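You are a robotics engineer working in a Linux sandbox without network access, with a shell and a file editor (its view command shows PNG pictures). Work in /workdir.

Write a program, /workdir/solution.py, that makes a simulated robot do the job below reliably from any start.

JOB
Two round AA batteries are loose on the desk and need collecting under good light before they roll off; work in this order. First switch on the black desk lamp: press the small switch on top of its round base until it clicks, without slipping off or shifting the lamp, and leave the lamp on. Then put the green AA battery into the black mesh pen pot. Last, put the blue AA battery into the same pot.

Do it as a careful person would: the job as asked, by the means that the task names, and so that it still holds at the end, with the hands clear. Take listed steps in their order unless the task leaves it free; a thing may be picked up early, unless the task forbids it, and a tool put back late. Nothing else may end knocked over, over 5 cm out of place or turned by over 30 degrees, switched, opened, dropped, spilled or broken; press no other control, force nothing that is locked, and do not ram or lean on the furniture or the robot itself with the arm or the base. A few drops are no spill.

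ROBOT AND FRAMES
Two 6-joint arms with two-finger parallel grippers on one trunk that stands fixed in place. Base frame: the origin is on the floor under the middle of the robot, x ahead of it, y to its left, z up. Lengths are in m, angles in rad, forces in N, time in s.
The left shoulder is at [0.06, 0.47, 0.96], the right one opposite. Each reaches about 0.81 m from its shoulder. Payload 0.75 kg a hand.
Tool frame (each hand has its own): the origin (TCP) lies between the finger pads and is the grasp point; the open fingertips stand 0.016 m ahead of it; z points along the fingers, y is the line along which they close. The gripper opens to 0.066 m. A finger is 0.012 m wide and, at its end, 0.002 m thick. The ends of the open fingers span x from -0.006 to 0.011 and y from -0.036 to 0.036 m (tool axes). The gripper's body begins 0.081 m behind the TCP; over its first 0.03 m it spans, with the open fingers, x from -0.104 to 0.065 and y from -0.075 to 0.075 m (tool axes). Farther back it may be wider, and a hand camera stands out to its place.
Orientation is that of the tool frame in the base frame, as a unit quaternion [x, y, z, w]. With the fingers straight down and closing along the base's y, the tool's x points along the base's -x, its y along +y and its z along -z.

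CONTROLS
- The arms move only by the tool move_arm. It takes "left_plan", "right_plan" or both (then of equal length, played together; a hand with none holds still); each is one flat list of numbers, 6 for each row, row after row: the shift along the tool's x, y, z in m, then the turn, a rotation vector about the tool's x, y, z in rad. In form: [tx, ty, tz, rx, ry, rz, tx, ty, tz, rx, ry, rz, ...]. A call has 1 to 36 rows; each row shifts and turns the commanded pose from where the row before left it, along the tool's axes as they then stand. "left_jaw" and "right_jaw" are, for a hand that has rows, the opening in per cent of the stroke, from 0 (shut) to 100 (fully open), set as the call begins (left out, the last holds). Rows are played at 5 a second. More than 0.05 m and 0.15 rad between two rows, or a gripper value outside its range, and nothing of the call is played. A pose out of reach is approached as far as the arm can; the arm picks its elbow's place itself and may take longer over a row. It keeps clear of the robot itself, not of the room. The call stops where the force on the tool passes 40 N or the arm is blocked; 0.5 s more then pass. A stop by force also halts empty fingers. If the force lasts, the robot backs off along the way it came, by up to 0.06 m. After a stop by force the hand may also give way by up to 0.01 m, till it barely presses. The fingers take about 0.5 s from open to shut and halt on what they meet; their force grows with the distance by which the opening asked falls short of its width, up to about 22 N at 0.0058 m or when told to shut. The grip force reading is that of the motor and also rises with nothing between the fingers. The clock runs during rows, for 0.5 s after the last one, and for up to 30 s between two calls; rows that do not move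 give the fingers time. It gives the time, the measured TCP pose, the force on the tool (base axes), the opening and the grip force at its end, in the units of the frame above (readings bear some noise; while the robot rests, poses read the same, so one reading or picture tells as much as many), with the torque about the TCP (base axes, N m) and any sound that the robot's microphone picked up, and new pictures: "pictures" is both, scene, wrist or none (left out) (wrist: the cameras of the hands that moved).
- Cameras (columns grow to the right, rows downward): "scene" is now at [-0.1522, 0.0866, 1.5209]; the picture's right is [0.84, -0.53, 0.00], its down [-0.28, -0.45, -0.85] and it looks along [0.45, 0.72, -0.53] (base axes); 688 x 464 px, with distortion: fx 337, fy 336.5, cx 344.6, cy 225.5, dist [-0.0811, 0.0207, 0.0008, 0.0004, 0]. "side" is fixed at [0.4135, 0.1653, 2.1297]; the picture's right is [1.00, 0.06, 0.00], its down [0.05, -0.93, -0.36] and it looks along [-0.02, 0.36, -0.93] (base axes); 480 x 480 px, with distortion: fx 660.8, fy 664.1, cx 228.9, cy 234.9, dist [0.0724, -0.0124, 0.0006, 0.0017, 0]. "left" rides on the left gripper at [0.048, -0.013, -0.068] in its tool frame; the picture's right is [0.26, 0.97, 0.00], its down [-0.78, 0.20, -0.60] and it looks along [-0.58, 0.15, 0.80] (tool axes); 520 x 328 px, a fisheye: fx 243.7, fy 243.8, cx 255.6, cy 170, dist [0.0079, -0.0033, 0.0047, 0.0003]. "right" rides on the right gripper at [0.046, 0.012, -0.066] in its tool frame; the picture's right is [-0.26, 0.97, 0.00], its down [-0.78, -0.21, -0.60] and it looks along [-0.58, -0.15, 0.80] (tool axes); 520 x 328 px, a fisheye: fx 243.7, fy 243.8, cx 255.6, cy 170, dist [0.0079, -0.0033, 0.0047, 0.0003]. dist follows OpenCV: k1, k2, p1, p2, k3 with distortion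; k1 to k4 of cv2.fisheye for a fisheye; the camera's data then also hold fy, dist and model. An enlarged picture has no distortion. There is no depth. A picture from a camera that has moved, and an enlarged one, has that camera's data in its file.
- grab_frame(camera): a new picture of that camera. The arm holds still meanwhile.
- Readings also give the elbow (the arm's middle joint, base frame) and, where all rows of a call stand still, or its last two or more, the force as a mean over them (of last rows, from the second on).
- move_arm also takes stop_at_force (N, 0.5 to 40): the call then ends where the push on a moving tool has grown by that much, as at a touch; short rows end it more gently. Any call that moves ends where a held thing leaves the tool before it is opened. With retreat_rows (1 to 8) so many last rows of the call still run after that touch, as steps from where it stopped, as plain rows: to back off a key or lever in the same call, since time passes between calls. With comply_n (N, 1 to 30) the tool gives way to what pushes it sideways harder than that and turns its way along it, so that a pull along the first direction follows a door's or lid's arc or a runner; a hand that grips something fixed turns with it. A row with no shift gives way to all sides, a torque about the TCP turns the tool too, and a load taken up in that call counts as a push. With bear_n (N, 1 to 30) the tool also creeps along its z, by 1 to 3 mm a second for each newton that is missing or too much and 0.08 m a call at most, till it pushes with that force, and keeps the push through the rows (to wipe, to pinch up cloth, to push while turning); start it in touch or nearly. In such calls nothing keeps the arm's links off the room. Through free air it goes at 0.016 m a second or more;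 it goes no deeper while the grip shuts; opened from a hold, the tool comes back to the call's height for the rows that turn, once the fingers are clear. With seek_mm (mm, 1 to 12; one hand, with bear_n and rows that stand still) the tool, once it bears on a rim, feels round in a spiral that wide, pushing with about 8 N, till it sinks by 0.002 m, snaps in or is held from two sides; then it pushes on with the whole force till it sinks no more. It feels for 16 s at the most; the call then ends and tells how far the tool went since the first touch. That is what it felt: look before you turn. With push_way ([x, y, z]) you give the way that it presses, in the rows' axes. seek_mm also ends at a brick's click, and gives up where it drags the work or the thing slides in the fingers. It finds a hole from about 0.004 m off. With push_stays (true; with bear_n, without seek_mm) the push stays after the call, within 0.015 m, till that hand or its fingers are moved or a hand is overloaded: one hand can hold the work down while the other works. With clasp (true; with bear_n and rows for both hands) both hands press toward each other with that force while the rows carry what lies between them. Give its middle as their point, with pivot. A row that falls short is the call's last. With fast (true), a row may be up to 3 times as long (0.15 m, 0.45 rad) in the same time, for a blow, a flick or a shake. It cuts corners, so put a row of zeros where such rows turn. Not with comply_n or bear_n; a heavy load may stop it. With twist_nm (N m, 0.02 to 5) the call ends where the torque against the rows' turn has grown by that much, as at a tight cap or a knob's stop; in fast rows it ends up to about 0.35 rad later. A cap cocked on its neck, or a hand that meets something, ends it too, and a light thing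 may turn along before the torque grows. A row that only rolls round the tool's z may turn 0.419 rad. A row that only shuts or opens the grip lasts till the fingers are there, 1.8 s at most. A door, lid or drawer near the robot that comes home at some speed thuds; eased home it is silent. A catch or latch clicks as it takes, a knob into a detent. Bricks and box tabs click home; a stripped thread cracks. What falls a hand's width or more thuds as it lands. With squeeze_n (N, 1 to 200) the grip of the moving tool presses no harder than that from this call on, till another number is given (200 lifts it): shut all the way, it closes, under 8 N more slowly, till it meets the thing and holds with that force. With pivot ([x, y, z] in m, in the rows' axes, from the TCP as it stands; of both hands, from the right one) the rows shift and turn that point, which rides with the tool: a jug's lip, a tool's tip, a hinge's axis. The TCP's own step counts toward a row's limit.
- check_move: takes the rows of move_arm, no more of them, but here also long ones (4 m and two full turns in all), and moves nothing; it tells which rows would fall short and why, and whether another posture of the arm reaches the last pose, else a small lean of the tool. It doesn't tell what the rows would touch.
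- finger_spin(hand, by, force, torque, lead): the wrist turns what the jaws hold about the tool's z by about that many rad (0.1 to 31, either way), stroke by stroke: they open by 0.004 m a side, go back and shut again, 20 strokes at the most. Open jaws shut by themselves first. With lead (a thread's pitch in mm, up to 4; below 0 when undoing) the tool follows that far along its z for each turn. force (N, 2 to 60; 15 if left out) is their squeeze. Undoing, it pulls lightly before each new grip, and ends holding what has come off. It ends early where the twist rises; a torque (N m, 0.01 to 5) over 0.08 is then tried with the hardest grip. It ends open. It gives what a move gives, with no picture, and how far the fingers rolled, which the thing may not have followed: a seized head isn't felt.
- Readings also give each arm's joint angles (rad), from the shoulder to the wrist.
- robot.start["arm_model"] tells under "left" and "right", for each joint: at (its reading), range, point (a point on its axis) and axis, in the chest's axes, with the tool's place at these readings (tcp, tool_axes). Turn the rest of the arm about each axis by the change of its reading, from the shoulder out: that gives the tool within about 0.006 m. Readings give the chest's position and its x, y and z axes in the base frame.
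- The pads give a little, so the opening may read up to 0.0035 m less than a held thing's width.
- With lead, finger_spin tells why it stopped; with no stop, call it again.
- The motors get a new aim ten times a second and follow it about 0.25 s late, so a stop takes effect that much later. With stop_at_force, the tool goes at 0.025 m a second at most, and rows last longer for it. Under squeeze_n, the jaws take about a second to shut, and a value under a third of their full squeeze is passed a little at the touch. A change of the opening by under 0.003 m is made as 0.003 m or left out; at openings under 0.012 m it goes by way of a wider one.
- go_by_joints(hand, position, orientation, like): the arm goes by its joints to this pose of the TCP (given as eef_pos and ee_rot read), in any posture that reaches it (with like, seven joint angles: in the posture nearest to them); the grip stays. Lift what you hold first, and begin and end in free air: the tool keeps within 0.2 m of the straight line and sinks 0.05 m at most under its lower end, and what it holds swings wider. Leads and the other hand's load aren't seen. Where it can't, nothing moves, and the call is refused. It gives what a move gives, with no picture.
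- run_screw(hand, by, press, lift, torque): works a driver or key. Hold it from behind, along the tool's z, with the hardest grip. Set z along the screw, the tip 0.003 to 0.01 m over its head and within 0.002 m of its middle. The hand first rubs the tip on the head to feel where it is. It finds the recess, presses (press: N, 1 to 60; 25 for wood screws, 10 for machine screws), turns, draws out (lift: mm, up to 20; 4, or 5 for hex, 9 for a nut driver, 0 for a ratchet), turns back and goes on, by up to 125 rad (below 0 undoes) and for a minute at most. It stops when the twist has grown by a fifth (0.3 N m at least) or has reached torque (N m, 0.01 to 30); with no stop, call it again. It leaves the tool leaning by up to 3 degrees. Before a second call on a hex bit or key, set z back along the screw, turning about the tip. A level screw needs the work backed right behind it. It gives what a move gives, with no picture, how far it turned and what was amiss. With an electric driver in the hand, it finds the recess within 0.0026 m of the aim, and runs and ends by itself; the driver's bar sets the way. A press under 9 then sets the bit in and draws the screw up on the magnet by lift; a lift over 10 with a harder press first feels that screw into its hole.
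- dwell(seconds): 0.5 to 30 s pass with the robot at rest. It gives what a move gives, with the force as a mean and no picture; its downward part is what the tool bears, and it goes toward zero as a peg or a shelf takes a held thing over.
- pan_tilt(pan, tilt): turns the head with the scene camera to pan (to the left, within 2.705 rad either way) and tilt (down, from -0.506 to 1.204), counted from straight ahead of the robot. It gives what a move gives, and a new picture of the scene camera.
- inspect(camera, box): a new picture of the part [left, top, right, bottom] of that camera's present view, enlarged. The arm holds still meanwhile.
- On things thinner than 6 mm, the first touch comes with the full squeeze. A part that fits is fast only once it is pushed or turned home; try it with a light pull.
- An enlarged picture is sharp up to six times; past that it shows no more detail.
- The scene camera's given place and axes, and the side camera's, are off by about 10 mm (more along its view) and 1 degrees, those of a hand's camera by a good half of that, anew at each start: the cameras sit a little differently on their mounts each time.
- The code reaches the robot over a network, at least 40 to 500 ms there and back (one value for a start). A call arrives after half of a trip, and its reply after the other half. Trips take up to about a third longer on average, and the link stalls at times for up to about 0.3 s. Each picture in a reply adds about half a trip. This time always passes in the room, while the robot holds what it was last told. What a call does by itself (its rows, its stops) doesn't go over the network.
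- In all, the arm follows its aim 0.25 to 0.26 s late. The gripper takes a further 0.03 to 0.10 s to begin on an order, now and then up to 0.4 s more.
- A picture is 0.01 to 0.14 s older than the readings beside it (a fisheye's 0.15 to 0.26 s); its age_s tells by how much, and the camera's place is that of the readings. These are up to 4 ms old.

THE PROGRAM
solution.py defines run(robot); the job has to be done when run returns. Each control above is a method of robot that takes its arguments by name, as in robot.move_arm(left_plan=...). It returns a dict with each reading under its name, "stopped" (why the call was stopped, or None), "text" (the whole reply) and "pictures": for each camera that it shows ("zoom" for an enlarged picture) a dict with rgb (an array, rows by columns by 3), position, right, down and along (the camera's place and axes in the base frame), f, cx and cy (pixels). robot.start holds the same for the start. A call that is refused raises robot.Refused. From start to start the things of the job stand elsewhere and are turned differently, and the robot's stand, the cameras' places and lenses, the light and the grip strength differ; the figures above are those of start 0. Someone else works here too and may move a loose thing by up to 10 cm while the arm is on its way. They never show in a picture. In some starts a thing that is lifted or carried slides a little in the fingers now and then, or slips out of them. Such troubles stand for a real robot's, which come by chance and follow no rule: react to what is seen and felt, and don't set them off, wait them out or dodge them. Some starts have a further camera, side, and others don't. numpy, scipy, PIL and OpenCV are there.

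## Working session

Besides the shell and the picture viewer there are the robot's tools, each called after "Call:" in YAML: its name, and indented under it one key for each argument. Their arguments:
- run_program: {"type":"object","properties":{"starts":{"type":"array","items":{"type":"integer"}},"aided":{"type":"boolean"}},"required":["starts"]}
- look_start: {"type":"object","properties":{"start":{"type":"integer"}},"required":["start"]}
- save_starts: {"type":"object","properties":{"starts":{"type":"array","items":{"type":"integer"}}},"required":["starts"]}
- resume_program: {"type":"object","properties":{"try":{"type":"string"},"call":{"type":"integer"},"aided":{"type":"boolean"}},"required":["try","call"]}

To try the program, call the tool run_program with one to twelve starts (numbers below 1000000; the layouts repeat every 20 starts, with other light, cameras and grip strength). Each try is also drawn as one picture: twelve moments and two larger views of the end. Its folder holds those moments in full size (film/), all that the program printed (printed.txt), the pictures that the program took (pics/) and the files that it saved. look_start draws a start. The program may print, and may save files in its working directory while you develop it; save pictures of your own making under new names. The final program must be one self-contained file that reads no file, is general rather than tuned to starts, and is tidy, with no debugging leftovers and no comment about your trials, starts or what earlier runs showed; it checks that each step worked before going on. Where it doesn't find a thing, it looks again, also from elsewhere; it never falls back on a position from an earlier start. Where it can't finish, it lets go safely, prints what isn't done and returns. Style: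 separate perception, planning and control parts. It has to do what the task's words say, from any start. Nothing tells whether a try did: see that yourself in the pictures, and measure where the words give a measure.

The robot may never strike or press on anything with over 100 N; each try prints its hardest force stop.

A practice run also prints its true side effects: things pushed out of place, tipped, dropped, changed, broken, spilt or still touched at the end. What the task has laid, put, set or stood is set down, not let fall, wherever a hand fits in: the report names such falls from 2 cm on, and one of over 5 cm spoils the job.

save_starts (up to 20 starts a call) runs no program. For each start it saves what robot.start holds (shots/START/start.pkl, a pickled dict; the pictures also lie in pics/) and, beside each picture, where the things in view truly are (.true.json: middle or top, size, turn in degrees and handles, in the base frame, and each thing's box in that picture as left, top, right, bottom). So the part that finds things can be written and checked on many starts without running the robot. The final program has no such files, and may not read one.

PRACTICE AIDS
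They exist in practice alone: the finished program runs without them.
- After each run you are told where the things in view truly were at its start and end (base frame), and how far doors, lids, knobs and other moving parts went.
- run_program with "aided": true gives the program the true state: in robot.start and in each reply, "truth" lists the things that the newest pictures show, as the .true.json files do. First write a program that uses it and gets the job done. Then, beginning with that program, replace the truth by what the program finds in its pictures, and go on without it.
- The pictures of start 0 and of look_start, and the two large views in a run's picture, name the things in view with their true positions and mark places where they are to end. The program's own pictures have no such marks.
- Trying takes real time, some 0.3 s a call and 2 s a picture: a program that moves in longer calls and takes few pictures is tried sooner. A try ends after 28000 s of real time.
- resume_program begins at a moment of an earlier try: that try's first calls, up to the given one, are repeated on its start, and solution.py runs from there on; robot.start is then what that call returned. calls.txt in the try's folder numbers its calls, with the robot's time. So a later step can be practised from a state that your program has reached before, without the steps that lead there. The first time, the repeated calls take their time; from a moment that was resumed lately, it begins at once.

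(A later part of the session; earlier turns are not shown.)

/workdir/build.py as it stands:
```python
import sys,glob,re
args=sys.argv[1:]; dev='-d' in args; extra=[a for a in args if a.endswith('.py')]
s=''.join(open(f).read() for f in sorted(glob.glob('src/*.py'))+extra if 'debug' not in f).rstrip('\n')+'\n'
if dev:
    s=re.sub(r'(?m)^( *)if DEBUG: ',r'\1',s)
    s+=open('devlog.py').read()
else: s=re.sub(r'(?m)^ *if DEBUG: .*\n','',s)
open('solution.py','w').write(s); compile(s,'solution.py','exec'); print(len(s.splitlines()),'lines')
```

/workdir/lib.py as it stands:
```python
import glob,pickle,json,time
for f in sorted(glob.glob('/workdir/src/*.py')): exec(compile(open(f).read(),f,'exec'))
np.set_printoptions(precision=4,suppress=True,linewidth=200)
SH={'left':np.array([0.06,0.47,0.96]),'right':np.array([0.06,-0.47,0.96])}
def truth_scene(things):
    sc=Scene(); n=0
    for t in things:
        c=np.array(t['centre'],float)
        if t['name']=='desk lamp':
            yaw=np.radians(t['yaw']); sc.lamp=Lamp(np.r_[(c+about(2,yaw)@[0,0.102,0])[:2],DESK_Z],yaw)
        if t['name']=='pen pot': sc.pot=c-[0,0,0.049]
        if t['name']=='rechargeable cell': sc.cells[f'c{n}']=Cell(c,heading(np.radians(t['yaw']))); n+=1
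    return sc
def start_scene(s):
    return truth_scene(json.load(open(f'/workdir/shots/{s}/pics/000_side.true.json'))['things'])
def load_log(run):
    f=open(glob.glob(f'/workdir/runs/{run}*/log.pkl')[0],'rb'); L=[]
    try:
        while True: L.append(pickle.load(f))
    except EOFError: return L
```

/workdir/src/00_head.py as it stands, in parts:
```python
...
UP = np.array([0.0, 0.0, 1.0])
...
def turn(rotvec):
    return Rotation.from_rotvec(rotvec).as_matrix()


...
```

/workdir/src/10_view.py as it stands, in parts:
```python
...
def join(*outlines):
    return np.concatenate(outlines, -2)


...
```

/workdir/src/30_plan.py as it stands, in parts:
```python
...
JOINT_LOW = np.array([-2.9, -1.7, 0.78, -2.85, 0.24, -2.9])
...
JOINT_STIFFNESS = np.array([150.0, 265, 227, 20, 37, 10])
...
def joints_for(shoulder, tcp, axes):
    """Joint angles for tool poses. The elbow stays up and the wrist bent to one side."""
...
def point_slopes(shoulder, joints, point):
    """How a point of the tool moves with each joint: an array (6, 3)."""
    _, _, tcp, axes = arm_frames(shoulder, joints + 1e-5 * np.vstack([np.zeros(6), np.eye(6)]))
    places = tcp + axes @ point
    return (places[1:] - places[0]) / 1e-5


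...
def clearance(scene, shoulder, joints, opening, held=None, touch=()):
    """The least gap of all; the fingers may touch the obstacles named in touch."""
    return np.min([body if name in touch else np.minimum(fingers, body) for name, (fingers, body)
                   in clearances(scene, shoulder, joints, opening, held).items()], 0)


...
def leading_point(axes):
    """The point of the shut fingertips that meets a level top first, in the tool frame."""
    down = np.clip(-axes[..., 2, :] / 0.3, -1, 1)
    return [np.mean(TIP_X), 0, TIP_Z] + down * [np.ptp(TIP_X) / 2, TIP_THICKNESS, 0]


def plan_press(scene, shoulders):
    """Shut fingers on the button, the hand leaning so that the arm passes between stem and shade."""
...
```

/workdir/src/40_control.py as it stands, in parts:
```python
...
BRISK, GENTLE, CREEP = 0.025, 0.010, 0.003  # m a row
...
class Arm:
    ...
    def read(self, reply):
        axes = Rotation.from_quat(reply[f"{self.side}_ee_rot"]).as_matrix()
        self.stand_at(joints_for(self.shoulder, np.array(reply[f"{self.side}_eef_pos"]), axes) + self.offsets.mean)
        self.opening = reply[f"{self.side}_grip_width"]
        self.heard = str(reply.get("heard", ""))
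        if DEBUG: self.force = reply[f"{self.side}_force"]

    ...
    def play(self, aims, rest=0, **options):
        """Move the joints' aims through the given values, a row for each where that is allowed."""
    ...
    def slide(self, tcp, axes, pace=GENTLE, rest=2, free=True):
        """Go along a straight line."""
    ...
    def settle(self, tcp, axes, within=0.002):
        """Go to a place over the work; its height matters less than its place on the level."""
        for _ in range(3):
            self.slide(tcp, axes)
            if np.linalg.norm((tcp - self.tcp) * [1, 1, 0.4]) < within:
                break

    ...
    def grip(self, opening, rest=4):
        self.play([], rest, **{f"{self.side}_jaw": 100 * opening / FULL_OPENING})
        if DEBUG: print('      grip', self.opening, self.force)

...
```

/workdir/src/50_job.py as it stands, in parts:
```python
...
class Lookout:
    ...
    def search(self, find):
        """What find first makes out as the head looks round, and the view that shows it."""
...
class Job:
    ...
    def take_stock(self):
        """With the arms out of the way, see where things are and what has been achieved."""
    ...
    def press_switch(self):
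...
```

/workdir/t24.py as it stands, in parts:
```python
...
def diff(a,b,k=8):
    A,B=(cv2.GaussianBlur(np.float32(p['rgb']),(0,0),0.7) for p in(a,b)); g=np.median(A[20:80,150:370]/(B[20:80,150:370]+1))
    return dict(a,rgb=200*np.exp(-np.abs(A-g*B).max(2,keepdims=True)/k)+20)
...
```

View /workdir/t.png

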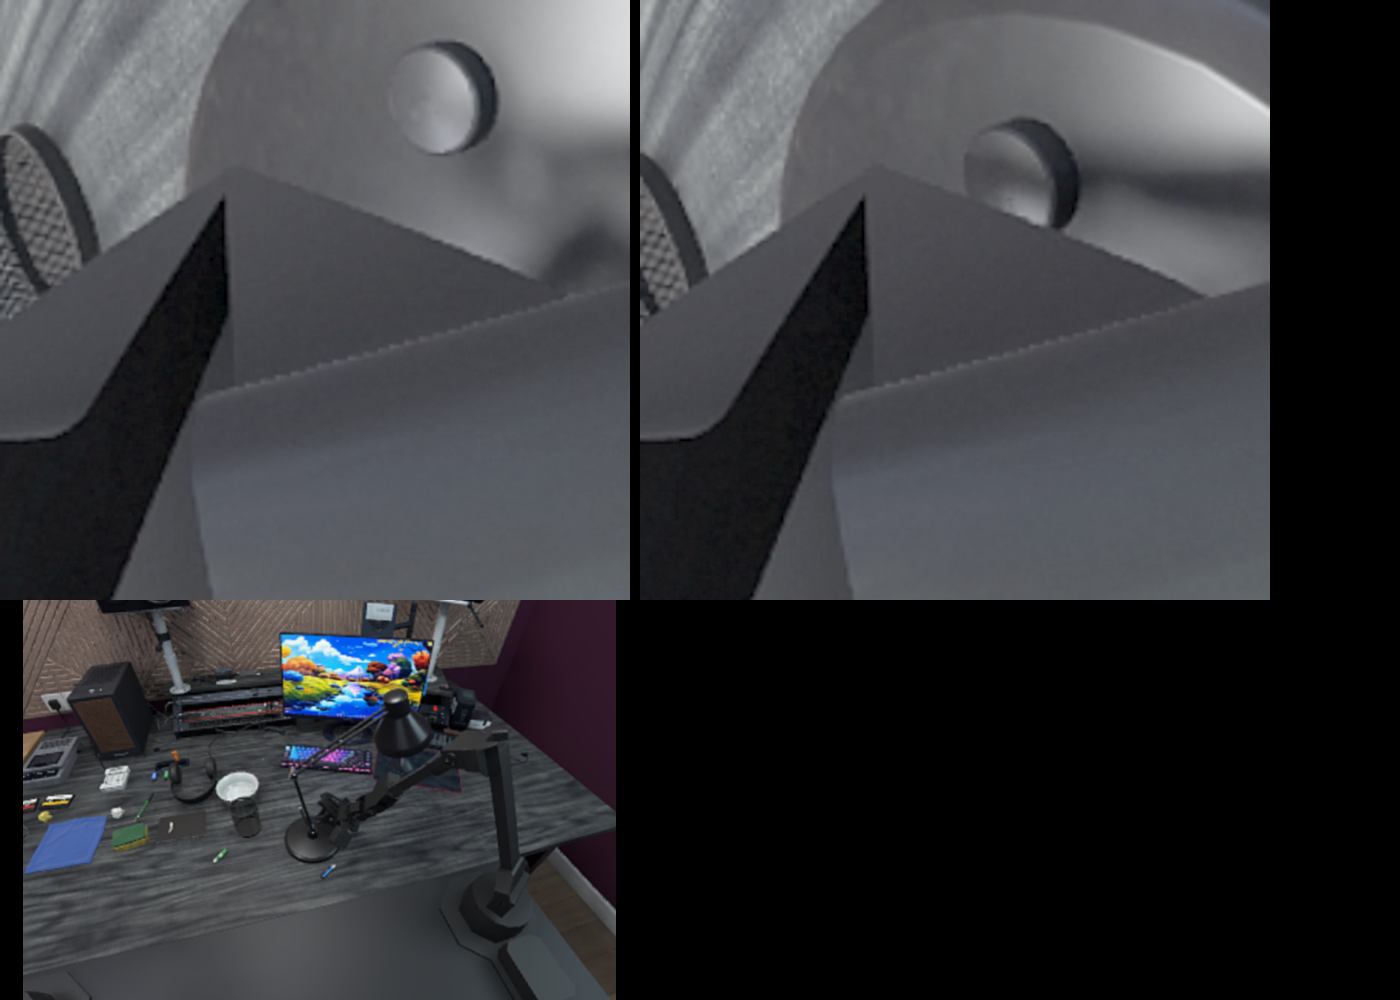

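```bash
cd /workdir && cat > t27.py <<'E'
from lib import *
import sys,re
def show(run):
    L=load_log(run); d=open(glob.glob(f'runs/{run}*/debug.txt')[0]).read()
    side=re.search(r"APPROACH the lamp's switch (\w+)",d).group(1)
    r=L[0][2]; p=np.array(r[side+'_eef_pos']); A=Rotation.from_quat(r[side+'_ee_rot']).as_matrix()
    out=[]
    for i,(n,k,r) in enumerate(L):
        if n!='move_arm' or side+'_plan' not in k: continue
        for row in np.array(k[side+'_plan']).reshape(-1,6):
            p=p+A@row[:3]; A=A@turn(row[3:])
        out.append((i,joints_for(SH[side],p,A),np.delete(r[side+'_joint angles'],2),r))
        if r.get('heard')=='click': break
    print(run,side,out[-1][2])
    for a,b in zip(out[-5:],out[-4:]):
        print('  ',b[0],'daim',((b[1]-a[1])*1000).round(),'dq',((b[2]-a[2])*1000).round(),'F',b[3][side+'_force'],[t['now'] for t in b[3].get('truth',[]) if t['name']=='desk lamp switch'])
for a in sys.argv[1:]: show(a)
E
python3 t27.py 016_start72 016_start69 016_start100 015_start63 015_start64 015_start65 015_start66 015_start67 014_start61 014_start62
```

```text
016_start72 right [0.501 0.532 2.112 2.534 0.419 1.756]
   36 daim [-26.  56. -18.  20.  48. -43.] dq [-21.  59. -21.  27.  43. -52.] F [-8.5, -3.7, 7.1] [-0.0]
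   38 daim [ -2.  39.   2.  55.  32. -52.] dq [  0.  37.   0.  54.  34. -48.] F [-6.5, -2.7, 7.6] [-0.0]
   39 daim [-0.  3.  2. -2. -6.  0.] dq [  1.   1.  -1.  26.  -2. -22.] F [-1.1, -0.4, 7.5] [0.0004]
   40 daim [-0.  3.  2. -2. -6.  0.] dq [  4.   0.  -2. -16.   0.   0.] F [-1.6, -0.3, 3.2] [0.0002]
016_start69 right [ 0.436  0.473  2.257  2.7    0.466 -1.501]
   36 daim [ 33.  40.  23. 117.  43. -84.] dq [ 33.  42.   5. 120.  30. -82.] F [3.5, 0.3, 6.8] [-0.0]
   38 daim [ -5.  40.   3.  37.  45. -36.] dq [  0.  38.   7.  49.  50. -38.] F [3.0, 0.7, 5.8] [-0.0]
   39 daim [-0.  3.  2. -1. -7. -1.] dq [  0.   0.   0. -12.  -3.   3.] F [3.4, 1.3, 2.4] [0.0008]
   40 daim [-0.  3.  2. -1. -7. -1.] dq [ 0.  0.  4.  7.  0. -5.] F [3.5, 0.9, 5.9] [0.0017]
016_start100 left [ 0.033  1.025  1.014 -0.822  1.222 -2.644]
   34 daim [ 142.   28.  116.   42. -178.    4.] dq [-140.   27.  106.  -37. -177.    0.] F [3.8, -1.4, 5.2] [-0.0]
   36 daim [ 13.  53. -79. -18.  -3.   5.] dq [-12.  49. -52.  10. -10.  -9.] F [-23.3, 0.1, 5.3] [-0.0]
   38 daim [  2.  31. -16.   7.  -0. -25.] dq [ -2.  30. -21.  -3.   2.  26.] F [-24.2, 0.0, 6.7] [0.0006]
   39 daim [  0.   3.   2. -10.  -2.   0.] dq [ 0.  4. -2.  0.  0.  2.] F [-22.8, 0.7, 8.9] [0.002]Traceback (most recent call last):
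  File "/workdir/t27.py", line 17, in <module>
    for a in sys.argv[1:]: show(a)
                           ~~~~^^^
  File "/workdir/t27.py", line 5, in show
    side=re.search(r"APPROACH the lamp's switch (\w+)",d).group(1)
         ^^^^^^^^^^^^^^^^^^^^^^^^^^^^^^^^^^^^^^^^^^^^^^^^^^^^^^
AttributeError: 'NoneType' object has no attribute 'group'
```

```bash
cd /workdir && cat > t28.py <<'E'
from lib import *
import sys,re
rec=[]
for d in sorted(glob.glob('runs/01[3-9]_*')+glob.glob('runs/02*')):
    if not glob.glob(d+'/log.pkl'): continue
    L=load_log(d[5:])
    for side in SH:
        r=L[0][2]; p=np.array(r[side+'_eef_pos']); A=Rotation.from_quat(r[side+'_ee_rot']).as_matrix(); prev=None
        for i,(n,k,r) in enumerate(L):
            if n!='move_arm' or side+'_plan' not in k: continue
            for row in np.array(k[side+'_plan']).reshape(-1,6):
                p=p+A@row[:3]; A=A@turn(row[3:])
            P=np.array(r[side+'_eef_pos']); R=Rotation.from_quat(r[side+'_ee_rot']).as_matrix()
            q=np.delete(r[side+'_joint angles'],2)*([-1,1,1,-1,1,-1] if side=='left' else 1)
            cur=(joints_for(SH[side],p,A),q)
            if prev is not None:
                da,dq=cur[0]-prev[0],cur[1]-prev[1]
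                if np.abs(da).max()<0.012 and np.abs(dq).max()>0.009: print(d[5:],side,i,q.round(2),'da',(da*1000).round(),'dq',(dq*1000).round(),'z',round(P[2],3),r.get('heard'),bool(r['stopped']))
                if np.abs(da).max()<0.012: rec.append((q[4],np.abs(dq).max(),P[2]))
            if r['stopped']: p,A=P,R; cur=(joints_for(SH[side],p,A),q)
            prev=cur
rec=np.array(rec); print(len(rec),(rec[:,0]<0.55).sum())
E
python3 t28.py
```

```text
014_start61 left 56 [-1.06  0.83  0.82  0.11  1.78  0.38] da [0. 0. 0. 0. 0. 0.] dq [ -2.   1.   7.   0. -11.   0.] z 0.903 None False
014_start61 left 69 [-1.04  0.88  1.13  0.09  1.43  0.32] da [ 1.  7.  0. -1. -2.  0.] dq [  0.   4.   7.   0. -10.   0.] z 0.788 None False
014_start61 left 89 [-0.75  0.67  1.14 -0.02  0.91  0.  ] da [ 6. -4.  5. -2.  6. -8.] dq [ 4. -1. -3. -7. 13.  2.] z 0.907 None False
014_start61 left 119 [-1.01  0.66  1.58  0.3   0.51  2.69] da [ 2. -3.  1.  6.  7.  5.] dq [ 3.  0.  3.  4.  2. 12.] z 0.792 None False
014_start62 left 93 [-0.71  0.37  2.09 -0.14  0.48 -2.63] da [  2.  -6.  -3.   8.   6. -11.] dq [ 4. -2. -4.  0. 10.  0.] z 0.79 None False
014_start62 left 96 [-0.71  0.41  2.1  -0.15  0.42 -2.63] da [0. 0. 0. 0. 0. 0.] dq [ 1. -1.  4.  0. -9.  0.] z 0.776 None False
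014_start62 left 110 [-0.82  0.7   1.09  0.32  0.98 -0.7 ] da [ 2.  1.  8.  3. -1. -5.] dq [ 0.  2. 11.  5. -6. -7.] z 0.905 None False
014_start62 left 167 [-1.05  0.88  1.13 -0.3   1.03 -1.79] da [-2. -9. 12. -3. -4. -6.] dq [ 0. -5. 14.  0. -7. -5.] z 0.787 None False
014_start62 left 180 [-0.78  0.65  1.11  0.19  0.96 -0.35] da [  1. -11. -10.  -5.   4.   3.] dq [  3.   0. -17.  -7.  10.   9.] z 0.928 None False
014_start62 left 190 [-0.78  0.73  1.24  0.23  0.75 -0.41] da [0. 0. 0. 0. 0. 0.] dq [  0.   2.   7.   2. -11.   0.] z 0.847 None False
014_start62 right 23 [ 0.38  0.29  2.23  2.14  0.36 -1.04] da [0. 0. 0. 0. 0. 0.] dq [  0.   3.  -1. -12.   0.   9.] z 0.858 None False
014_start62 right 32 [ 0.42  0.57  1.92  2.29  0.32 -1.08] da [-1.  8. -7. -6.  3.  0.] dq [ 1.  4. -1. 10.  2. -9.] z 0.816 None False
014_start62 right 36 [ 0.44  0.58  1.94  2.41  0.34 -1.17] da [ -2.  -4.   0.   9.   4. -11.] dq [  0.  -2.   0.  23.   5. -19.] z 0.809 None False
014_start62 right 39 [ 0.44  0.6   1.94  2.43  0.35 -1.2 ] da [-0.  3.  2. -2. -6. -1.] dq [ 0.  3.  0.  8.  4. -9.] z 0.805 None False
014_start62 right 40 [ 0.44  0.6   1.94  2.41  0.34 -1.18] da [-0.  3.  2. -2. -6. -1.] dq [  0.   0.   0. -21.  -7.  18.] z 0.803 click False
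014_start62 right 41 [ 0.44  0.6   1.94  2.4   0.35 -1.17] da [ 0. -6. -4.  4. 12.  2.] dq [-2.  0.  0. -8.  2. 14.] z 0.803 None False
015_start63 left 66 [-0.7   0.72  1.51 -0.2   0.49 -2.57] da [0. 0. 0. 0. 0. 0.] dq [  0.   0.  -1. -19.   0.  24.] z 0.779 None False
015_start63 right 23 [ 0.39  0.29  2.24  2.19  0.36 -1.09] da [0. 0. 0. 0. 0. 0.] dq [ -2.   0.  -2.  18.   0. -23.] z 0.855 None False
015_start63 right 32 [ 0.48  0.59  1.96  2.31  0.36 -1.18] da [-3. -7.  5.  1.  3. -2.] dq [ 0.  0.  7.  0. 11. -2.] z 0.798 None False
015_start64 left 111 [-0.99  0.77  1.43  0.14  0.56  2.79] da [-1.  5.  1. -1. -6. -4.] dq [  2.   4.  -5. -12.  -4.   7.] z 0.776 None False
015_start65 right 33 [ 0.45  0.59  1.94  2.33  0.35 -1.17] da [-4. -4. -2.  7. -0. -1.] dq [ -7.   0.  -4. -10.   4.  17.] z 0.804 None False
015_start65 right 36 [ 0.45  0.6   1.94  2.37  0.35 -1.21] da [-0.  3.  2. -2. -6. -1.] dq [  1.   0.  -2.  10.  -2. -11.] z 0.799 None False
015_start66 left 50 [-1.04  0.51  1.38 -0.    1.26  2.69] da [0. 0. 0. 0. 0. 0.] dq [ 0.  2.  0. -3.  0. 11.] z 0.9 None False
015_start66 left 113 [-1.12  0.88  1.14 -0.21  0.93 -2.06] da [0. 0. 0. 0. 0. 0.] dq [  0.  -1.   5.   2. -10.  -5.] z 0.781 None False
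015_start66 right 23 [0.54 0.29 2.34 2.54 0.48 1.4 ] da [0. 0. 0. 0. 0. 0.] dq [ -1.   0.  -4. -14.  -7.  10.] z 0.853 None False
015_start67 left 120 [-0.78  0.83  1.01  0.12  1.08 -0.66] da [0. 0. 0. 0. 0. 0.] dq [  0.   0.   9.  -2. -12.   0.] z 0.842 None False
015_start80 left 33 [-0.03  1.06  0.91  0.79  1.28 -0.41] da [-4. -1. -8.  5.  4.  8.] dq [ -5.  -2. -16.   2.  20.  16.] z 0.794 None False
015_start80 left 101 [0.05 0.45 2.04 0.4  0.76 1.04] da [-2.  7. -4.  3. -6. -7.] dq [ -1.   4.  -1.   5.  -2. -15.] z 0.773 None False
016_start69 right 26 [ 0.35  0.14  2.51  2.46  0.42 -1.34] da [0. 0. 0. 0. 0. 0.] dq [  1.   2.  -2. -17.  -5.  12.] z 0.854 None False
016_start69 right 39 [ 0.44  0.47  2.25  2.69  0.47 -1.5 ] da [-0.  3.  2. -1. -7. -1.] dq [  0.   0.   0. -12.  -3.   3.] z 0.794 None False
016_start72 right 39 [0.5  0.53 2.11 2.55 0.42 1.76] da [-0.  3.  2. -2. -6.  0.] dq [  1.   1.  -1.  26.  -2. -22.] z 0.796 None False
016_start72 right 40 [0.5  0.53 2.11 2.53 0.42 1.76] da [-0.  3.  2. -2. -6.  0.] dq [  4.   0.  -2. -16.   0.   0.] z 0.796 click True
179 56
```

```bash
cd /workdir && python3 -c "
from lib import *
for run,side,a,b in (('016_start72','right',23,40),('016_start69','right',23,41),('014_start62','right',22,41)):
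    L=load_log(run); print(run)
    for i in range(a,b+1):
        n,k,r=L[i]
        if side+'_joint angles' in r: print(i,n[:6],r['clock'],r[side+'_joint angles'],r[side+'_force'],r[side+'_ft_torque'])
"
```

```text
016_start72
23 move_a 50.1 [0.417, 0.209, 0.0, 2.4, 2.234, 0.435, 1.946] [-8.9, -4.0, 5.1] [0.2, -0.07, 0.26]
24 move_a 51.6 [0.417, 0.209, 0.0, 2.4, 2.234, 0.435, 1.946] [-8.2, -3.6, 4.7] [0.2, -0.11, 0.2]
26 move_a 53.6 [0.417, 0.209, 0.0, 2.398, 2.241, 0.433, 1.939] [-6.8, -1.0, 3.1] [-0.02, 0.01, -0.08]
28 move_a 55.5 [0.417, 0.209, 0.0, 2.398, 2.241, 0.433, 1.939] [-4.5, -1.6, 3.8] [-0.03, 0.01, -0.03]
29 pan_ti 56.6 [0.417, 0.209, 0.0, 2.398, 2.241, 0.433, 1.939] [-5.0, -0.9, 3.9] [-0.01, 0.01, -0.05]
34 move_a 61.1 [0.517, 0.435, 0.0, 2.136, 2.443, 0.344, 1.878] [-8.8, -6.8, 6.2] [0.23, -0.14, 0.16]
36 move_a 63.0 [0.496, 0.494, 0.0, 2.115, 2.47, 0.387, 1.826] [-8.5, -3.7, 7.1] [-0.38, 0.13, -0.03]
38 move_a 65.4 [0.496, 0.531, 0.0, 2.115, 2.524, 0.421, 1.778] [-6.5, -2.7, 7.6] [-0.34, 0.19, -0.04]
39 move_a 66.5 [0.497, 0.532, 0.0, 2.114, 2.55, 0.419, 1.756] [-1.1, -0.4, 7.5] [0.15, -0.11, 0.15]
40 move_a 67.6 [0.501, 0.532, 0.0, 2.112, 2.534, 0.419, 1.756] [-1.6, -0.3, 3.2] [0.1, 0.01, -0.04]
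016_start69
23 move_a 51.3 [0.353, 0.136, 0.0, 2.512, 2.473, 0.424, -1.351] [-7.8, -5.6, 3.6] [0.28, -0.21, 0.15]
24 move_a 52.8 [0.353, 0.136, 0.0, 2.51, 2.473, 0.424, -1.351] [-7.9, -5.3, 4.2] [0.27, -0.17, 0.17]
26 move_a 55.0 [0.354, 0.138, 0.0, 2.508, 2.456, 0.419, -1.339] [-9.1, -1.4, 4.4] [-0.08, 0.01, -0.09]
28 move_a 57.2 [0.354, 0.138, 0.0, 2.508, 2.456, 0.419, -1.339] [-7.7, -0.4, 3.4] [-0.03, 0.06, -0.02]
29 pan_ti 58.4 [0.354, 0.138, 0.0, 2.506, 2.456, 0.419, -1.339] [-6.8, -0.6, 3.7] [-0.04, 0.04, -0.08]
34 move_a 63.4 [0.403, 0.393, 0.0, 2.241, 2.536, 0.389, -1.379] [-9.7, -5.7, 3.5] [0.31, -0.25, 0.11]
36 move_a 65.5 [0.436, 0.435, 0.0, 2.246, 2.656, 0.419, -1.461] [3.5, 0.3, 6.8] [-0.36, 0.28, -0.05]
38 move_a 67.9 [0.436, 0.473, 0.0, 2.253, 2.705, 0.469, -1.499] [3.0, 0.7, 5.8] [-0.32, 0.27, -0.03]
39 move_a 69.0 [0.436, 0.473, 0.0, 2.253, 2.693, 0.466, -1.496] [3.4, 1.3, 2.4] [0.29, -0.21, 0.03]
40 move_a 70.1 [0.436, 0.473, 0.0, 2.257, 2.7, 0.466, -1.501] [3.5, 0.9, 5.9] [0.21, -0.14, 0.11]
41 move_a 71.0 [0.436, 0.473, 0.0, 2.257, 2.702, 0.466, -1.501] [-1.2, -0.4, 5.2] [-0.23, 0.2, 0.02]
014_start62
23 move_a 51.3 [0.382, 0.286, 0.0, 2.231, 2.14, 0.363, -1.042] [-9.3, -1.8, 2.8] [0.06, 0.0, -0.05]
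25 move_a 53.5 [0.38, 0.286, 0.0, 2.229, 2.14, 0.363, -1.042] [-8.0, -0.7, 3.2] [0.0, 0.01, -0.03]
27 move_a 57.2 [0.41, 0.531, 0.0, 1.913, 2.131, 0.298, -0.969] [-10.1, -6.3, 4.5] [0.34, -0.12, 0.15]
28 move_a 58.5 [0.412, 0.531, 0.0, 1.915, 2.15, 0.297, -0.983] [11.3, 4.8, -6.3] [-0.24, 0.01, -0.07]
29 move_a 59.9 [0.414, 0.529, 0.0, 1.92, 2.145, 0.298, -0.979] [10.2, 4.3, -9.4] [0.05, -0.02, -0.04]
31 move_a 61.9 [0.421, 0.565, 0.0, 1.923, 2.276, 0.319, -1.073] [-7.9, -5.8, 7.9] [-0.4, 0.14, -0.16]
32 move_a 63.3 [0.422, 0.569, 0.0, 1.922, 2.286, 0.321, -1.082] [-8.4, -4.5, 7.3] [-0.37, 0.12, -0.14]
34 move_a 65.1 [0.443, 0.583, 0.0, 1.939, 2.388, 0.346, -1.164] [3.1, 1.1, 6.2] [-0.38, 0.18, -0.11]
35 move_a 66.5 [0.445, 0.585, 0.0, 1.939, 2.386, 0.335, -1.154] [2.2, -1.7, -4.9] [0.25, -0.21, 0.23]
36 move_a 67.8 [0.445, 0.583, 0.0, 1.939, 2.409, 0.34, -1.173] [10.0, 5.7, -7.3] [-0.34, 0.19, -0.13]
38 move_a 69.7 [0.445, 0.592, 0.0, 1.939, 2.423, 0.347, -1.194] [-7.1, -1.9, 6.6] [-0.39, 0.2, -0.12]
39 move_a 70.8 [0.445, 0.595, 0.0, 1.939, 2.431, 0.351, -1.203] [-0.9, 0.3, 7.0] [-0.34, 0.23, -0.1]
40 move_a 71.9 [0.445, 0.595, 0.0, 1.939, 2.41, 0.344, -1.185] [-4.6, -1.4, 5.2] [0.37, -0.17, 0.11]
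41 move_a 72.8 [0.443, 0.595, 0.0, 1.939, 2.402, 0.346, -1.171] [-3.8, -2.3, 4.7] [-0.26, 0.19, -0.11]
```

```bash
cd /workdir && cat > t29.py <<'E'
import lib
from lib import *
for s in range(20):
    sc=start_scene(s); out=[]
    for low in (0.24,0.5,0.65,0.8):
        JOINT_LOW[4]=low
        p=plan_press(sc,SH)
        if p is None: out.append('   none   '); continue
        way=p.tcp+np.array([0*p.hover,p.hover/2,p.hover,(p.hover+p.standoff)/2,p.standoff])
        q=joints_for(SH[p.side],way,p.axes[None]); g=clearance(sc,SH[p.side],q,0.0,touch=('desk','foot'))
        out.append(f"{p.side[0]} j5 {q[0,4]:.2f} j4 {q[0,3]:+.1f} j3 {q[0,2]:.1f} gap {g.min()*1000:.0f} ln {np.degrees(np.arccos(-p.axes[2,2])):.0f}")
    print(s,' | '.join(out))
E
python3 t29.py
```

```text
0 l j5 1.23 j4 +0.8 j3 1.0 gap 24 ln 45 | l j5 1.23 j4 +0.8 j3 1.0 gap 24 ln 45 | l j5 1.23 j4 +0.8 j3 1.0 gap 24 ln 45 | l j5 1.23 j4 +0.8 j3 1.0 gap 24 ln 45
1 r j5 0.48 j4 +2.6 j3 2.0 gap 22 ln 55 | r j5 0.55 j4 +2.2 j3 1.9 gap 22 ln 55 | r j5 0.71 j4 +1.7 j3 1.8 gap 20 ln 55 | r j5 0.84 j4 +1.4 j3 1.7 gap 11 ln 55
2 r j5 0.48 j4 +2.6 j3 2.0 gap 22 ln 55 | r j5 0.55 j4 +2.2 j3 1.9 gap 22 ln 55 | r j5 0.71 j4 +1.7 j3 1.8 gap 20 ln 55 | r j5 0.84 j4 +1.4 j3 1.7 gap 11 ln 55
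3 r j5 0.48 j4 +2.6 j3 2.0 gap 22 ln 55 | r j5 0.55 j4 +2.2 j3 1.9 gap 22 ln 55 | r j5 0.71 j4 +1.7 j3 1.8 gap 20 ln 55 | r j5 0.84 j4 +1.4 j3 1.7 gap 11 ln 55
4 r j5 0.48 j4 +2.6 j3 2.0 gap 22 ln 55 | r j5 0.55 j4 +2.2 j3 1.9 gap 22 ln 55 | r j5 0.71 j4 +1.7 j3 1.8 gap 20 ln 55 | r j5 0.84 j4 +1.4 j3 1.7 gap 11 ln 55
5 r j5 0.48 j4 +2.6 j3 2.0 gap 22 ln 55 | r j5 0.55 j4 +2.2 j3 1.9 gap 22 ln 55 | r j5 0.71 j4 +1.7 j3 1.8 gap 20 ln 55 | r j5 0.84 j4 +1.4 j3 1.7 gap 11 ln 55
6 r j5 0.50 j4 +2.7 j3 2.0 gap 22 ln 55 | r j5 0.55 j4 +2.3 j3 2.0 gap 22 ln 55 | r j5 0.69 j4 +1.8 j3 1.9 gap 8 ln 55 |    none   
7 r j5 0.44 j4 +2.5 j3 2.1 gap 26 ln 50 | r j5 0.58 j4 +2.6 j3 2.2 gap 22 ln 55 | r j5 0.71 j4 +1.9 j3 2.0 gap 3 ln 55 |    none   
8 r j5 0.44 j4 +2.5 j3 2.1 gap 26 ln 50 | r j5 0.58 j4 +2.6 j3 2.2 gap 22 ln 55 | r j5 0.71 j4 +1.9 j3 2.0 gap 3 ln 55 |    none   
9 r j5 0.47 j4 +2.7 j3 2.2 gap 23 ln 50 | r j5 0.65 j4 +2.4 j3 2.2 gap 22 ln 55 | r j5 0.70 j4 +2.1 j3 2.2 gap 11 ln 55 |    none   
10 r j5 0.49 j4 +2.7 j3 2.1 gap 22 ln 55 | r j5 0.55 j4 +2.3 j3 2.0 gap 19 ln 55 | r j5 0.68 j4 +1.8 j3 1.9 gap 3 ln 55 |    none   
11 r j5 0.49 j4 +2.7 j3 2.1 gap 22 ln 55 | r j5 0.55 j4 +2.3 j3 2.0 gap 19 ln 55 | r j5 0.68 j4 +1.8 j3 1.9 gap 3 ln 55 |    none   
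12 r j5 0.44 j4 +2.5 j3 2.1 gap 26 ln 50 | r j5 0.58 j4 +2.6 j3 2.2 gap 22 ln 55 | r j5 0.71 j4 +1.9 j3 2.0 gap 3 ln 55 |    none   
13 r j5 0.44 j4 +2.5 j3 2.1 gap 26 ln 50 | r j5 0.58 j4 +2.6 j3 2.2 gap 22 ln 55 | r j5 0.71 j4 +1.9 j3 2.0 gap 3 ln 55 |    none   
14 r j5 0.44 j4 +2.5 j3 2.1 gap 26 ln 50 | r j5 0.58 j4 +2.6 j3 2.2 gap 22 ln 55 | r j5 0.71 j4 +1.9 j3 2.0 gap 3 ln 55 |    none   
15 r j5 0.48 j4 +2.6 j3 2.0 gap 22 ln 55 | r j5 0.55 j4 +2.2 j3 1.9 gap 22 ln 55 | r j5 0.71 j4 +1.7 j3 1.8 gap 20 ln 55 | r j5 0.84 j4 +1.4 j3 1.7 gap 11 ln 55
16 r j5 0.42 j4 +2.6 j3 1.9 gap 22 ln 55 | r j5 0.55 j4 +2.0 j3 1.8 gap 15 ln 55 | r j5 0.68 j4 +1.6 j3 1.7 gap 11 ln 55 | r j5 1.34 j4 +1.0 j3 1.0 gap 9 ln 55
17 r j5 0.48 j4 +2.6 j3 2.0 gap 22 ln 55 | r j5 0.55 j4 +2.2 j3 1.9 gap 22 ln 55 | r j5 0.71 j4 +1.7 j3 1.8 gap 20 ln 55 | r j5 0.84 j4 +1.4 j3 1.7 gap 11 ln 55
18 r j5 0.48 j4 +2.6 j3 2.0 gap 22 ln 55 | r j5 0.55 j4 +2.2 j3 1.9 gap 22 ln 55 | r j5 0.71 j4 +1.7 j3 1.8 gap 20 ln 55 | r j5 0.84 j4 +1.4 j3 1.7 gap 11 ln 55
19 r j5 0.44 j4 +2.5 j3 2.1 gap 26 ln 50 | r j5 0.58 j4 +2.6 j3 2.2 gap 22 ln 55 | r j5 0.71 j4 +1.9 j3 2.0 gap 3 ln 55 |    none   
```

```bash
cd /workdir && python3 - <<'E'
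from lib import *
L=load_log('016_start72')
rows=[L[i][1]['right_plan'] for i in (39,40)]
open('solution.py','w').write(f'''
import numpy as np
ROWS={rows!r}
def show(tag,r):
    print(tag,r['clock'],r['right_eef_pos'],r['right_joint angles'],r['right_force'],r['right_ft_torque'],r.get('heard'),r['stopped'],[(t['centre'],t.get('now')) for t in r.get('truth',[]) if 'lamp' in t['name']])
def run(robot):
    show('start',robot.start)
    for rows in ROWS:
        show('push',robot.move_arm(right_plan=rows))
    robot.grab_frame(camera='right')
    for i in range(2): show('rest',robot.move_arm(right_plan=[0]*6))
''')
E
```

```text
(no output)
```

Call:
resume_program:
  try: "016_start72"
  call: 38
  aided: true

```text
start 72: the program ran to its end; ended at 69 s after 5 calls; force stops 0; side effects: lamp switch is still touched; picture: runs/017_start72/film.png
truly, at the start (base frame, m): desk lamp switch middle [0.467, -0.177, 0.782], slid to -0.0 (shut 0.0, open 0.002); rechargeable cell middle [0.422, 0.126, 0.767], turned -47.0 degrees; pen pot middle [0.514, 0.036, 0.809], turned 157.0 degrees; rechargeable cell middle [0.3, -0.161, 0.767], turned 123.0 degrees; desk lamp middle [0.42, -0.249, 0.988], turned 0.0 degrees
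truly, at the end (base frame, m): desk lamp switch middle [0.467, -0.177, 0.78], slid to 0.0018 (shut 0.0, open 0.002); rechargeable cell middle [0.422, 0.126, 0.767], turned -47.0 degrees; pen pot middle [0.514, 0.036, 0.809], turned 157.0 degrees; rechargeable cell middle [0.3, -0.161, 0.767], turned 123.0 degrees; desk lamp middle [0.42, -0.249, 0.988], turned 0.0 degrees; space key middle [0.728, -0.273, 0.784], slid to -0.0 (shut 0.0, open 0.004); menu key middle [0.707, -0.324, 0.784], slid to -0.0 (shut 0.0, open 0.004); fn key middle [0.7, -0.342, 0.784], slid to -0.0 (shut 0.0, open 0.004); right control key middle [0.693, -0.36, 0.784], slid to -0.0 (shut 0.0, open 0.004); left key middle [0.685, -0.382, 0.784], slid to -0.0 (shut 0.0, open 0.004); water bowl middle [0.66, 0.053, 0.786], turned -90.0 degrees; sys key middle [0.768, -0.171, 0.784], slid to -0.0 (shut 0.0, open 0.004); down key middle [0.678, -0.4, 0.784], slid to -0.0 (shut 0.0, open 0.004); control key middle [0.777, -0.149, 0.784], slid to -0.0 (shut 0.0, open 0.004); right shift key middle [0.707, -0.378, 0.784], slid to -0.0 (shut 0.0, open 0.004); right key middle [0.671, -0.417, 0.784], slid to -0.0 (shut 0.0, open 0.004)
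truly, parts that move: desk lamp switch slides from 0 (shut) to 2 (open) mm: -0 at the start, -0 to 1.8 on the way, 1.8 at the end; fn key slides from 0 (shut) to 4 (open) mm: -0 at the start, -0 to -0 on the way, -0 at the end; right control key slides from 0 (shut) to 4 (open) mm: -0 at the start, -0 to -0 on the way, -0 at the end; menu key slides from 0 (shut) to 4 (open) mm: -0 at the start, -0 to -0 on the way, -0 at the end; left key slides from 0 (shut) to 4 (open) mm: -0 at the start, -0 to -0 on the way, -0 at the end; down key slides from 0 (shut) to 4 (open) mm: -0 at the start, -0 to -0 on the way, -0 at the end; right key slides from 0 (shut) to 4 (open) mm: -0 at the start, -0 to -0 on the way, -0 at the end; space key slides from 0 (shut) to 4 (open) mm: -0 at the start, -0 to -0 on the way, -0 at the end
start 65.4 [0.4696, -0.1946, 0.7961] [0.496, 0.531, 0.0, 2.115, 2.524, 0.421, 1.778] [-6.4, -2.9, 7.9] [-0.33, 0.2, -0.06] None None [([0.467, -0.177, 0.782], -0.0), ([0.42, -0.249, 0.988], None)]
push 66.5 [0.47, -0.1955, 0.7952] [0.494, 0.532, 0.0, 2.114, 2.527, 0.419, 1.775] [-4.9, -3.4, 6.2] [0.31, -0.23, 0.08] click None [([0.467, -0.177, 0.781], 0.0009), ([0.42, -0.249, 0.988], None)]
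push 67.5 [0.4701, -0.1953, 0.7945] [0.494, 0.534, 0.0, 2.114, 2.527, 0.421, 1.77] [-2.4, 1.7, 5.7] [-0.14, 0.1, -0.13] None None [([0.467, -0.177, 0.78], 0.0017), ([0.42, -0.249, 0.988], None)]
rest 68.5 [0.47, -0.1953, 0.7944] [0.494, 0.534, 0.0, 2.114, 2.527, 0.421, 1.77] [-1.3, 0.4, 6.6] [-0.18, 0.12, -0.18] None None [([0.467, -0.177, 0.78], 0.0018), ([0.42, -0.249, 0.988], None)]
rest 69.3 [0.47, -0.1953, 0.7943] [0.494, 0.536, 0.0, 2.114, 2.527, 0.421, 1.77] [-0.9, 1.8, 7.1] [-0.2, 0.13, -0.2] None None [([0.467, -0.177, 0.78], 0.0018), ([0.42, -0.249, 0.988], None)]
```

```bash
cd /workdir && cat > solution.py <<'E'
import numpy as np
from scipy.spatial.transform import Rotation
def show(tag,r):
    print(tag,r['clock'],r['right_eef_pos'],r['right_joint angles'][3:],r['right_force'],r['right_ft_torque'],r.get('heard'),(r['stopped'] or '')[:50])
def run(robot):
    r=robot.start; show('start',r)
    A=Rotation.from_quat(r['right_ee_rot']).as_matrix()
    up=A[2]
    for i in range(5): show('rest',robot.move_arm(right_plan=[0]*6))
    for i in range(6): show('tiny',robot.move_arm(right_plan=list(0.0005*(-1)**i*up)+[0]*3))
    for i in range(8): show('up 4',robot.move_arm(right_plan=list(0.004*(-1)**(i//4)*up)+[0]*3))
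    for j in (30,0,30,0,30,0): show('jaw ',robot.move_arm(right_plan=[0]*24,right_jaw=j))
E
```

```text
(no output)
```

Call:
resume_program:
  try: "016_start72"
  call: 36

```text
start 72: the program ran to its end; ended at 89 s after 25 calls; force stops 0; side effects: none; picture: runs/018_start72/film.png
truly, at the start (base frame, m): desk lamp switch middle [0.467, -0.177, 0.782], slid to -0.0 (shut 0.0, open 0.002); rechargeable cell middle [0.422, 0.126, 0.767], turned -47.0 degrees; pen pot middle [0.514, 0.036, 0.809], turned 157.0 degrees; rechargeable cell middle [0.3, -0.161, 0.767], turned 123.0 degrees; desk lamp middle [0.42, -0.249, 0.988], turned 0.0 degrees
truly, at the end (base frame, m): desk lamp switch middle [0.467, -0.177, 0.782], slid to -0.0 (shut 0.0, open 0.002); rechargeable cell middle [0.422, 0.126, 0.767], turned -47.0 degrees; pen pot middle [0.514, 0.036, 0.809], turned 157.0 degrees; rechargeable cell middle [0.3, -0.161, 0.767], turned 123.0 degrees; desk lamp middle [0.42, -0.249, 0.988], turned 0.0 degrees; space key middle [0.728, -0.273, 0.784], slid to -0.0 (shut 0.0, open 0.004); menu key middle [0.707, -0.324, 0.784], slid to -0.0 (shut 0.0, open 0.004); fn key middle [0.7, -0.342, 0.784], slid to -0.0 (shut 0.0, open 0.004); right control key middle [0.693, -0.36, 0.784], slid to -0.0 (shut 0.0, open 0.004); left key middle [0.685, -0.382, 0.784], slid to -0.0 (shut 0.0, open 0.004); water bowl middle [0.66, 0.053, 0.786], turned -90.0 degrees; sys key middle [0.768, -0.171, 0.784], slid to -0.0 (shut 0.0, open 0.004); down key middle [0.678, -0.4, 0.784], slid to -0.0 (shut 0.0, open 0.004); control key middle [0.777, -0.149, 0.784], slid to -0.0 (shut 0.0, open 0.004); right shift key middle [0.707, -0.378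, 0.784], slid to -0.0 (shut 0.0, open 0.004); right key middle [0.671, -0.417, 0.784], slid to -0.0 (shut 0.0, open 0.004)
truly, parts that move: desk lamp switch slides from 0 (shut) to 2 (open) mm: -0 at the start, -0 to -0 on the way, -0 at the end; fn key slides from 0 (shut) to 4 (open) mm: -0 at the start, -0 to -0 on the way, -0 at the end; right control key slides from 0 (shut) to 4 (open) mm: -0 at the start, -0 to -0 on the way, -0 at the end; menu key slides from 0 (shut) to 4 (open) mm: -0 at the start, -0 to -0 on the way, -0 at the end; left key slides from 0 (shut) to 4 (open) mm: -0 at the start, -0 to -0 on the way, -0 at the end; down key slides from 0 (shut) to 4 (open) mm: -0 at the start, -0 to -0 on the way, -0 at the end; right key slides from 0 (shut) to 4 (open) mm: -0 at the start, -0 to -0 on the way, -0 at the end; space key slides from 0 (shut) to 4 (open) mm: -0 at the start, -0 to -0 on the way, -0 at the end
one 
rest 65.5 [0.4705, -0.1943, 0.8081] [2.114, 2.471, 0.387, 1.826] [-6.7, -3.1, 7.1] [-0.29, 0.14, 0.02] None 
rest 66.3 [0.4706, -0.1943, 0.8081] [2.114, 2.471, 0.387, 1.826] [-6.8, -2.9, 5.3] [-0.25, 0.13, 0.0] None 
rest 67.2 [0.4708, -0.1943, 0.8082] [2.114, 2.471, 0.387, 1.826] [-6.5, -2.3, 6.0] [-0.27, 0.1, -0.04] None 
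tiny 68.0 [0.4712, -0.1945, 0.8082] [2.114, 2.475, 0.387, 1.824] [-3.7, -2.5, 4.5] [-0.17, 0.08, 0.01] None 
tiny 68.8 [0.4713, -0.1945, 0.8082] [2.112, 2.475, 0.387, 1.824] [-4.9, -2.5, 4.7] [-0.12, 0.05, -0.04] None 
tiny 69.6 [0.4713, -0.1944, 0.8082] [2.112, 2.475, 0.387, 1.824] [-4.2, -2.7, 5.2] [-0.1, 0.09, -0.07] None 
tiny 70.5 [0.4714, -0.1944, 0.8082] [2.112, 2.475, 0.387, 1.824] [-3.4, -1.7, 5.2] [-0.08, 0.04, -0.01] None 
tiny 71.3 [0.4712, -0.1943, 0.8081] [2.112, 2.471, 0.387, 1.824] [-3.2, 0.0, 2.0] [0.0, -0.03, -0.09] None 
tiny 72.1 [0.4713, -0.1943, 0.8081] [2.112, 2.471, 0.387, 1.824] [-1.9, 0.1, 4.6] [-0.27, 0.12, -0.02] None 
up 4 73.0 [0.4706, -0.1944, 0.8076] [2.112, 2.459, 0.386, 1.836] [-1.9, 1.7, -1.9] [0.29, -0.17, 0.09] None 
up 4 73.8 [0.4692, -0.1956, 0.806] [2.112, 2.442, 0.375, 1.855] [3.0, 0.5, -6.4] [0.28, -0.16, 0.02] None 
up 4 74.6 [0.4685, -0.1958, 0.8057] [2.112, 2.429, 0.368, 1.868] [7.6, 4.2, -11.3] [0.28, -0.12, 0.1] None 
up 4 75.4 [0.4686, -0.1959, 0.8098] [2.112, 2.405, 0.36, 1.895] [6.8, 3.5, -11.2] [0.26, -0.14, 0.08] None 
up 4 76.3 [0.4694, -0.1962, 0.8106] [2.112, 2.421, 0.36, 1.883] [4.4, 2.1, -4.4] [-0.34, 0.18, -0.07] None 
up 4 77.2 [0.4707, -0.1953, 0.8122] [2.112, 2.435, 0.368, 1.864] [2.8, 1.7, 0.0] [-0.34, 0.14, -0.07] None 
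up 4 78.0 [0.4718, -0.1944, 0.8135] [2.112, 2.454, 0.377, 1.843] [-2.0, -0.7, 5.6] [-0.31, 0.1, -0.02] None 
up 4 78.8 [0.4717, -0.1944, 0.8107] [2.112, 2.47, 0.386, 1.826] [-2.7, -0.4, 6.5] [-0.34, 0.15, -0.06] None 
jaw  80.5 [0.4722, -0.1937, 0.8111] [2.114, 2.48, 0.396, 1.819] [-0.5, 0.4, 6.9] [-0.34, 0.16, -0.05] None 
jaw  82.1 [0.4716, -0.1938, 0.8099] [2.112, 2.463, 0.396, 1.831] [-4.1, -0.9, 5.4] [-0.02, 0.0, -0.1] None 
jaw  83.7 [0.4728, -0.1945, 0.8103] [2.114, 2.485, 0.396, 1.815] [-1.4, -1.1, 3.7] [0.19, -0.13, 0.18] None 
jaw  85.3 [0.4723, -0.1944, 0.81] [2.114, 2.477, 0.396, 1.824] [-2.3, -1.6, 5.9] [-0.1, 0.02, 0.06] None 
jaw  87.0 [0.4725, -0.1945, 0.8099] [2.114, 2.48, 0.396, 1.82] [-2.7, -1.0, 5.7] [-0.08, 0.02, 0.03] None 
jaw  88.6 [0.4728, -0.1948, 0.8098] [2.114, 2.489, 0.396, 1.813] [-0.8, -0.3, 5.3] [-0.07, 0.07, -0.01] None
```

```bash
cd /workdir && cat > exp4.py <<'E'


def _run(robot):
    job = Job(robot)
    job.take_stock()
    for low in (0.24, 0.52):
        JOINT_LOW[4] = low
        job.press_switch()
        arm = [a for a in job.arms.values() if a.approach is not None][0]
        plan = arm.approach
        JOINT_LOW[4] = 0.24
        print("Done variant", low, arm.joints.round(2), 'y down', plan.axes[2].round(2))
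        for opening in (0.0, 0.004):
            out = []
            for i in range(8):
                try:
                    arm.slide(arm.tcp + 0.008 * UP, arm.axes, 0.6 * GENTLE)
                    arm.slide(plan.tcp + 0.03 * UP, plan.axes)
                    if i == 0:
                        arm.grip(opening)
                    shift = plan.axes[:, 1] * opening / 2 * np.clip(plan.axes[2, 1] / 0.3, -1, 1)
                    arm.settle(plan.tcp + shift + 0.012 * UP, plan.axes, within=0.003)
                    arm.slide(plan.tcp + shift - 0.001 * UP, plan.axes, CREEP, free=False)
                    qs, n = [arm.joints], 0
                    if "click" not in arm.heard:
                        rest, per_newton = arm.aim, point_slopes(arm.shoulder, arm.joints, leading_point(plan.axes)) @ -UP / JOINT_STIFFNESS
                        for force in np.arange(1.5, 14, 1.5):
                            arm.play([rest + force * per_newton], rest=1); qs.append(arm.joints); n += 1
                            if "click" in arm.heard: break
                        arm.play([rest])
                    out.append(f"{n}:{np.abs(np.diff(qs, axis=0)[:, 3]).max() * 1000:.0f}" if n else "0")
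                except Trouble as t:
                    out.append("STOP")
            robot.grab_frame(camera="scene")
            print("Done  opening", opening, out, [t['centre'] for t in robot.last_truth if t['name'] == 'desk lamp'])
        job.take_stock()
E
python3 build.py -d && cat exp4.py >> solution.py
```

```text
1452 lines
```

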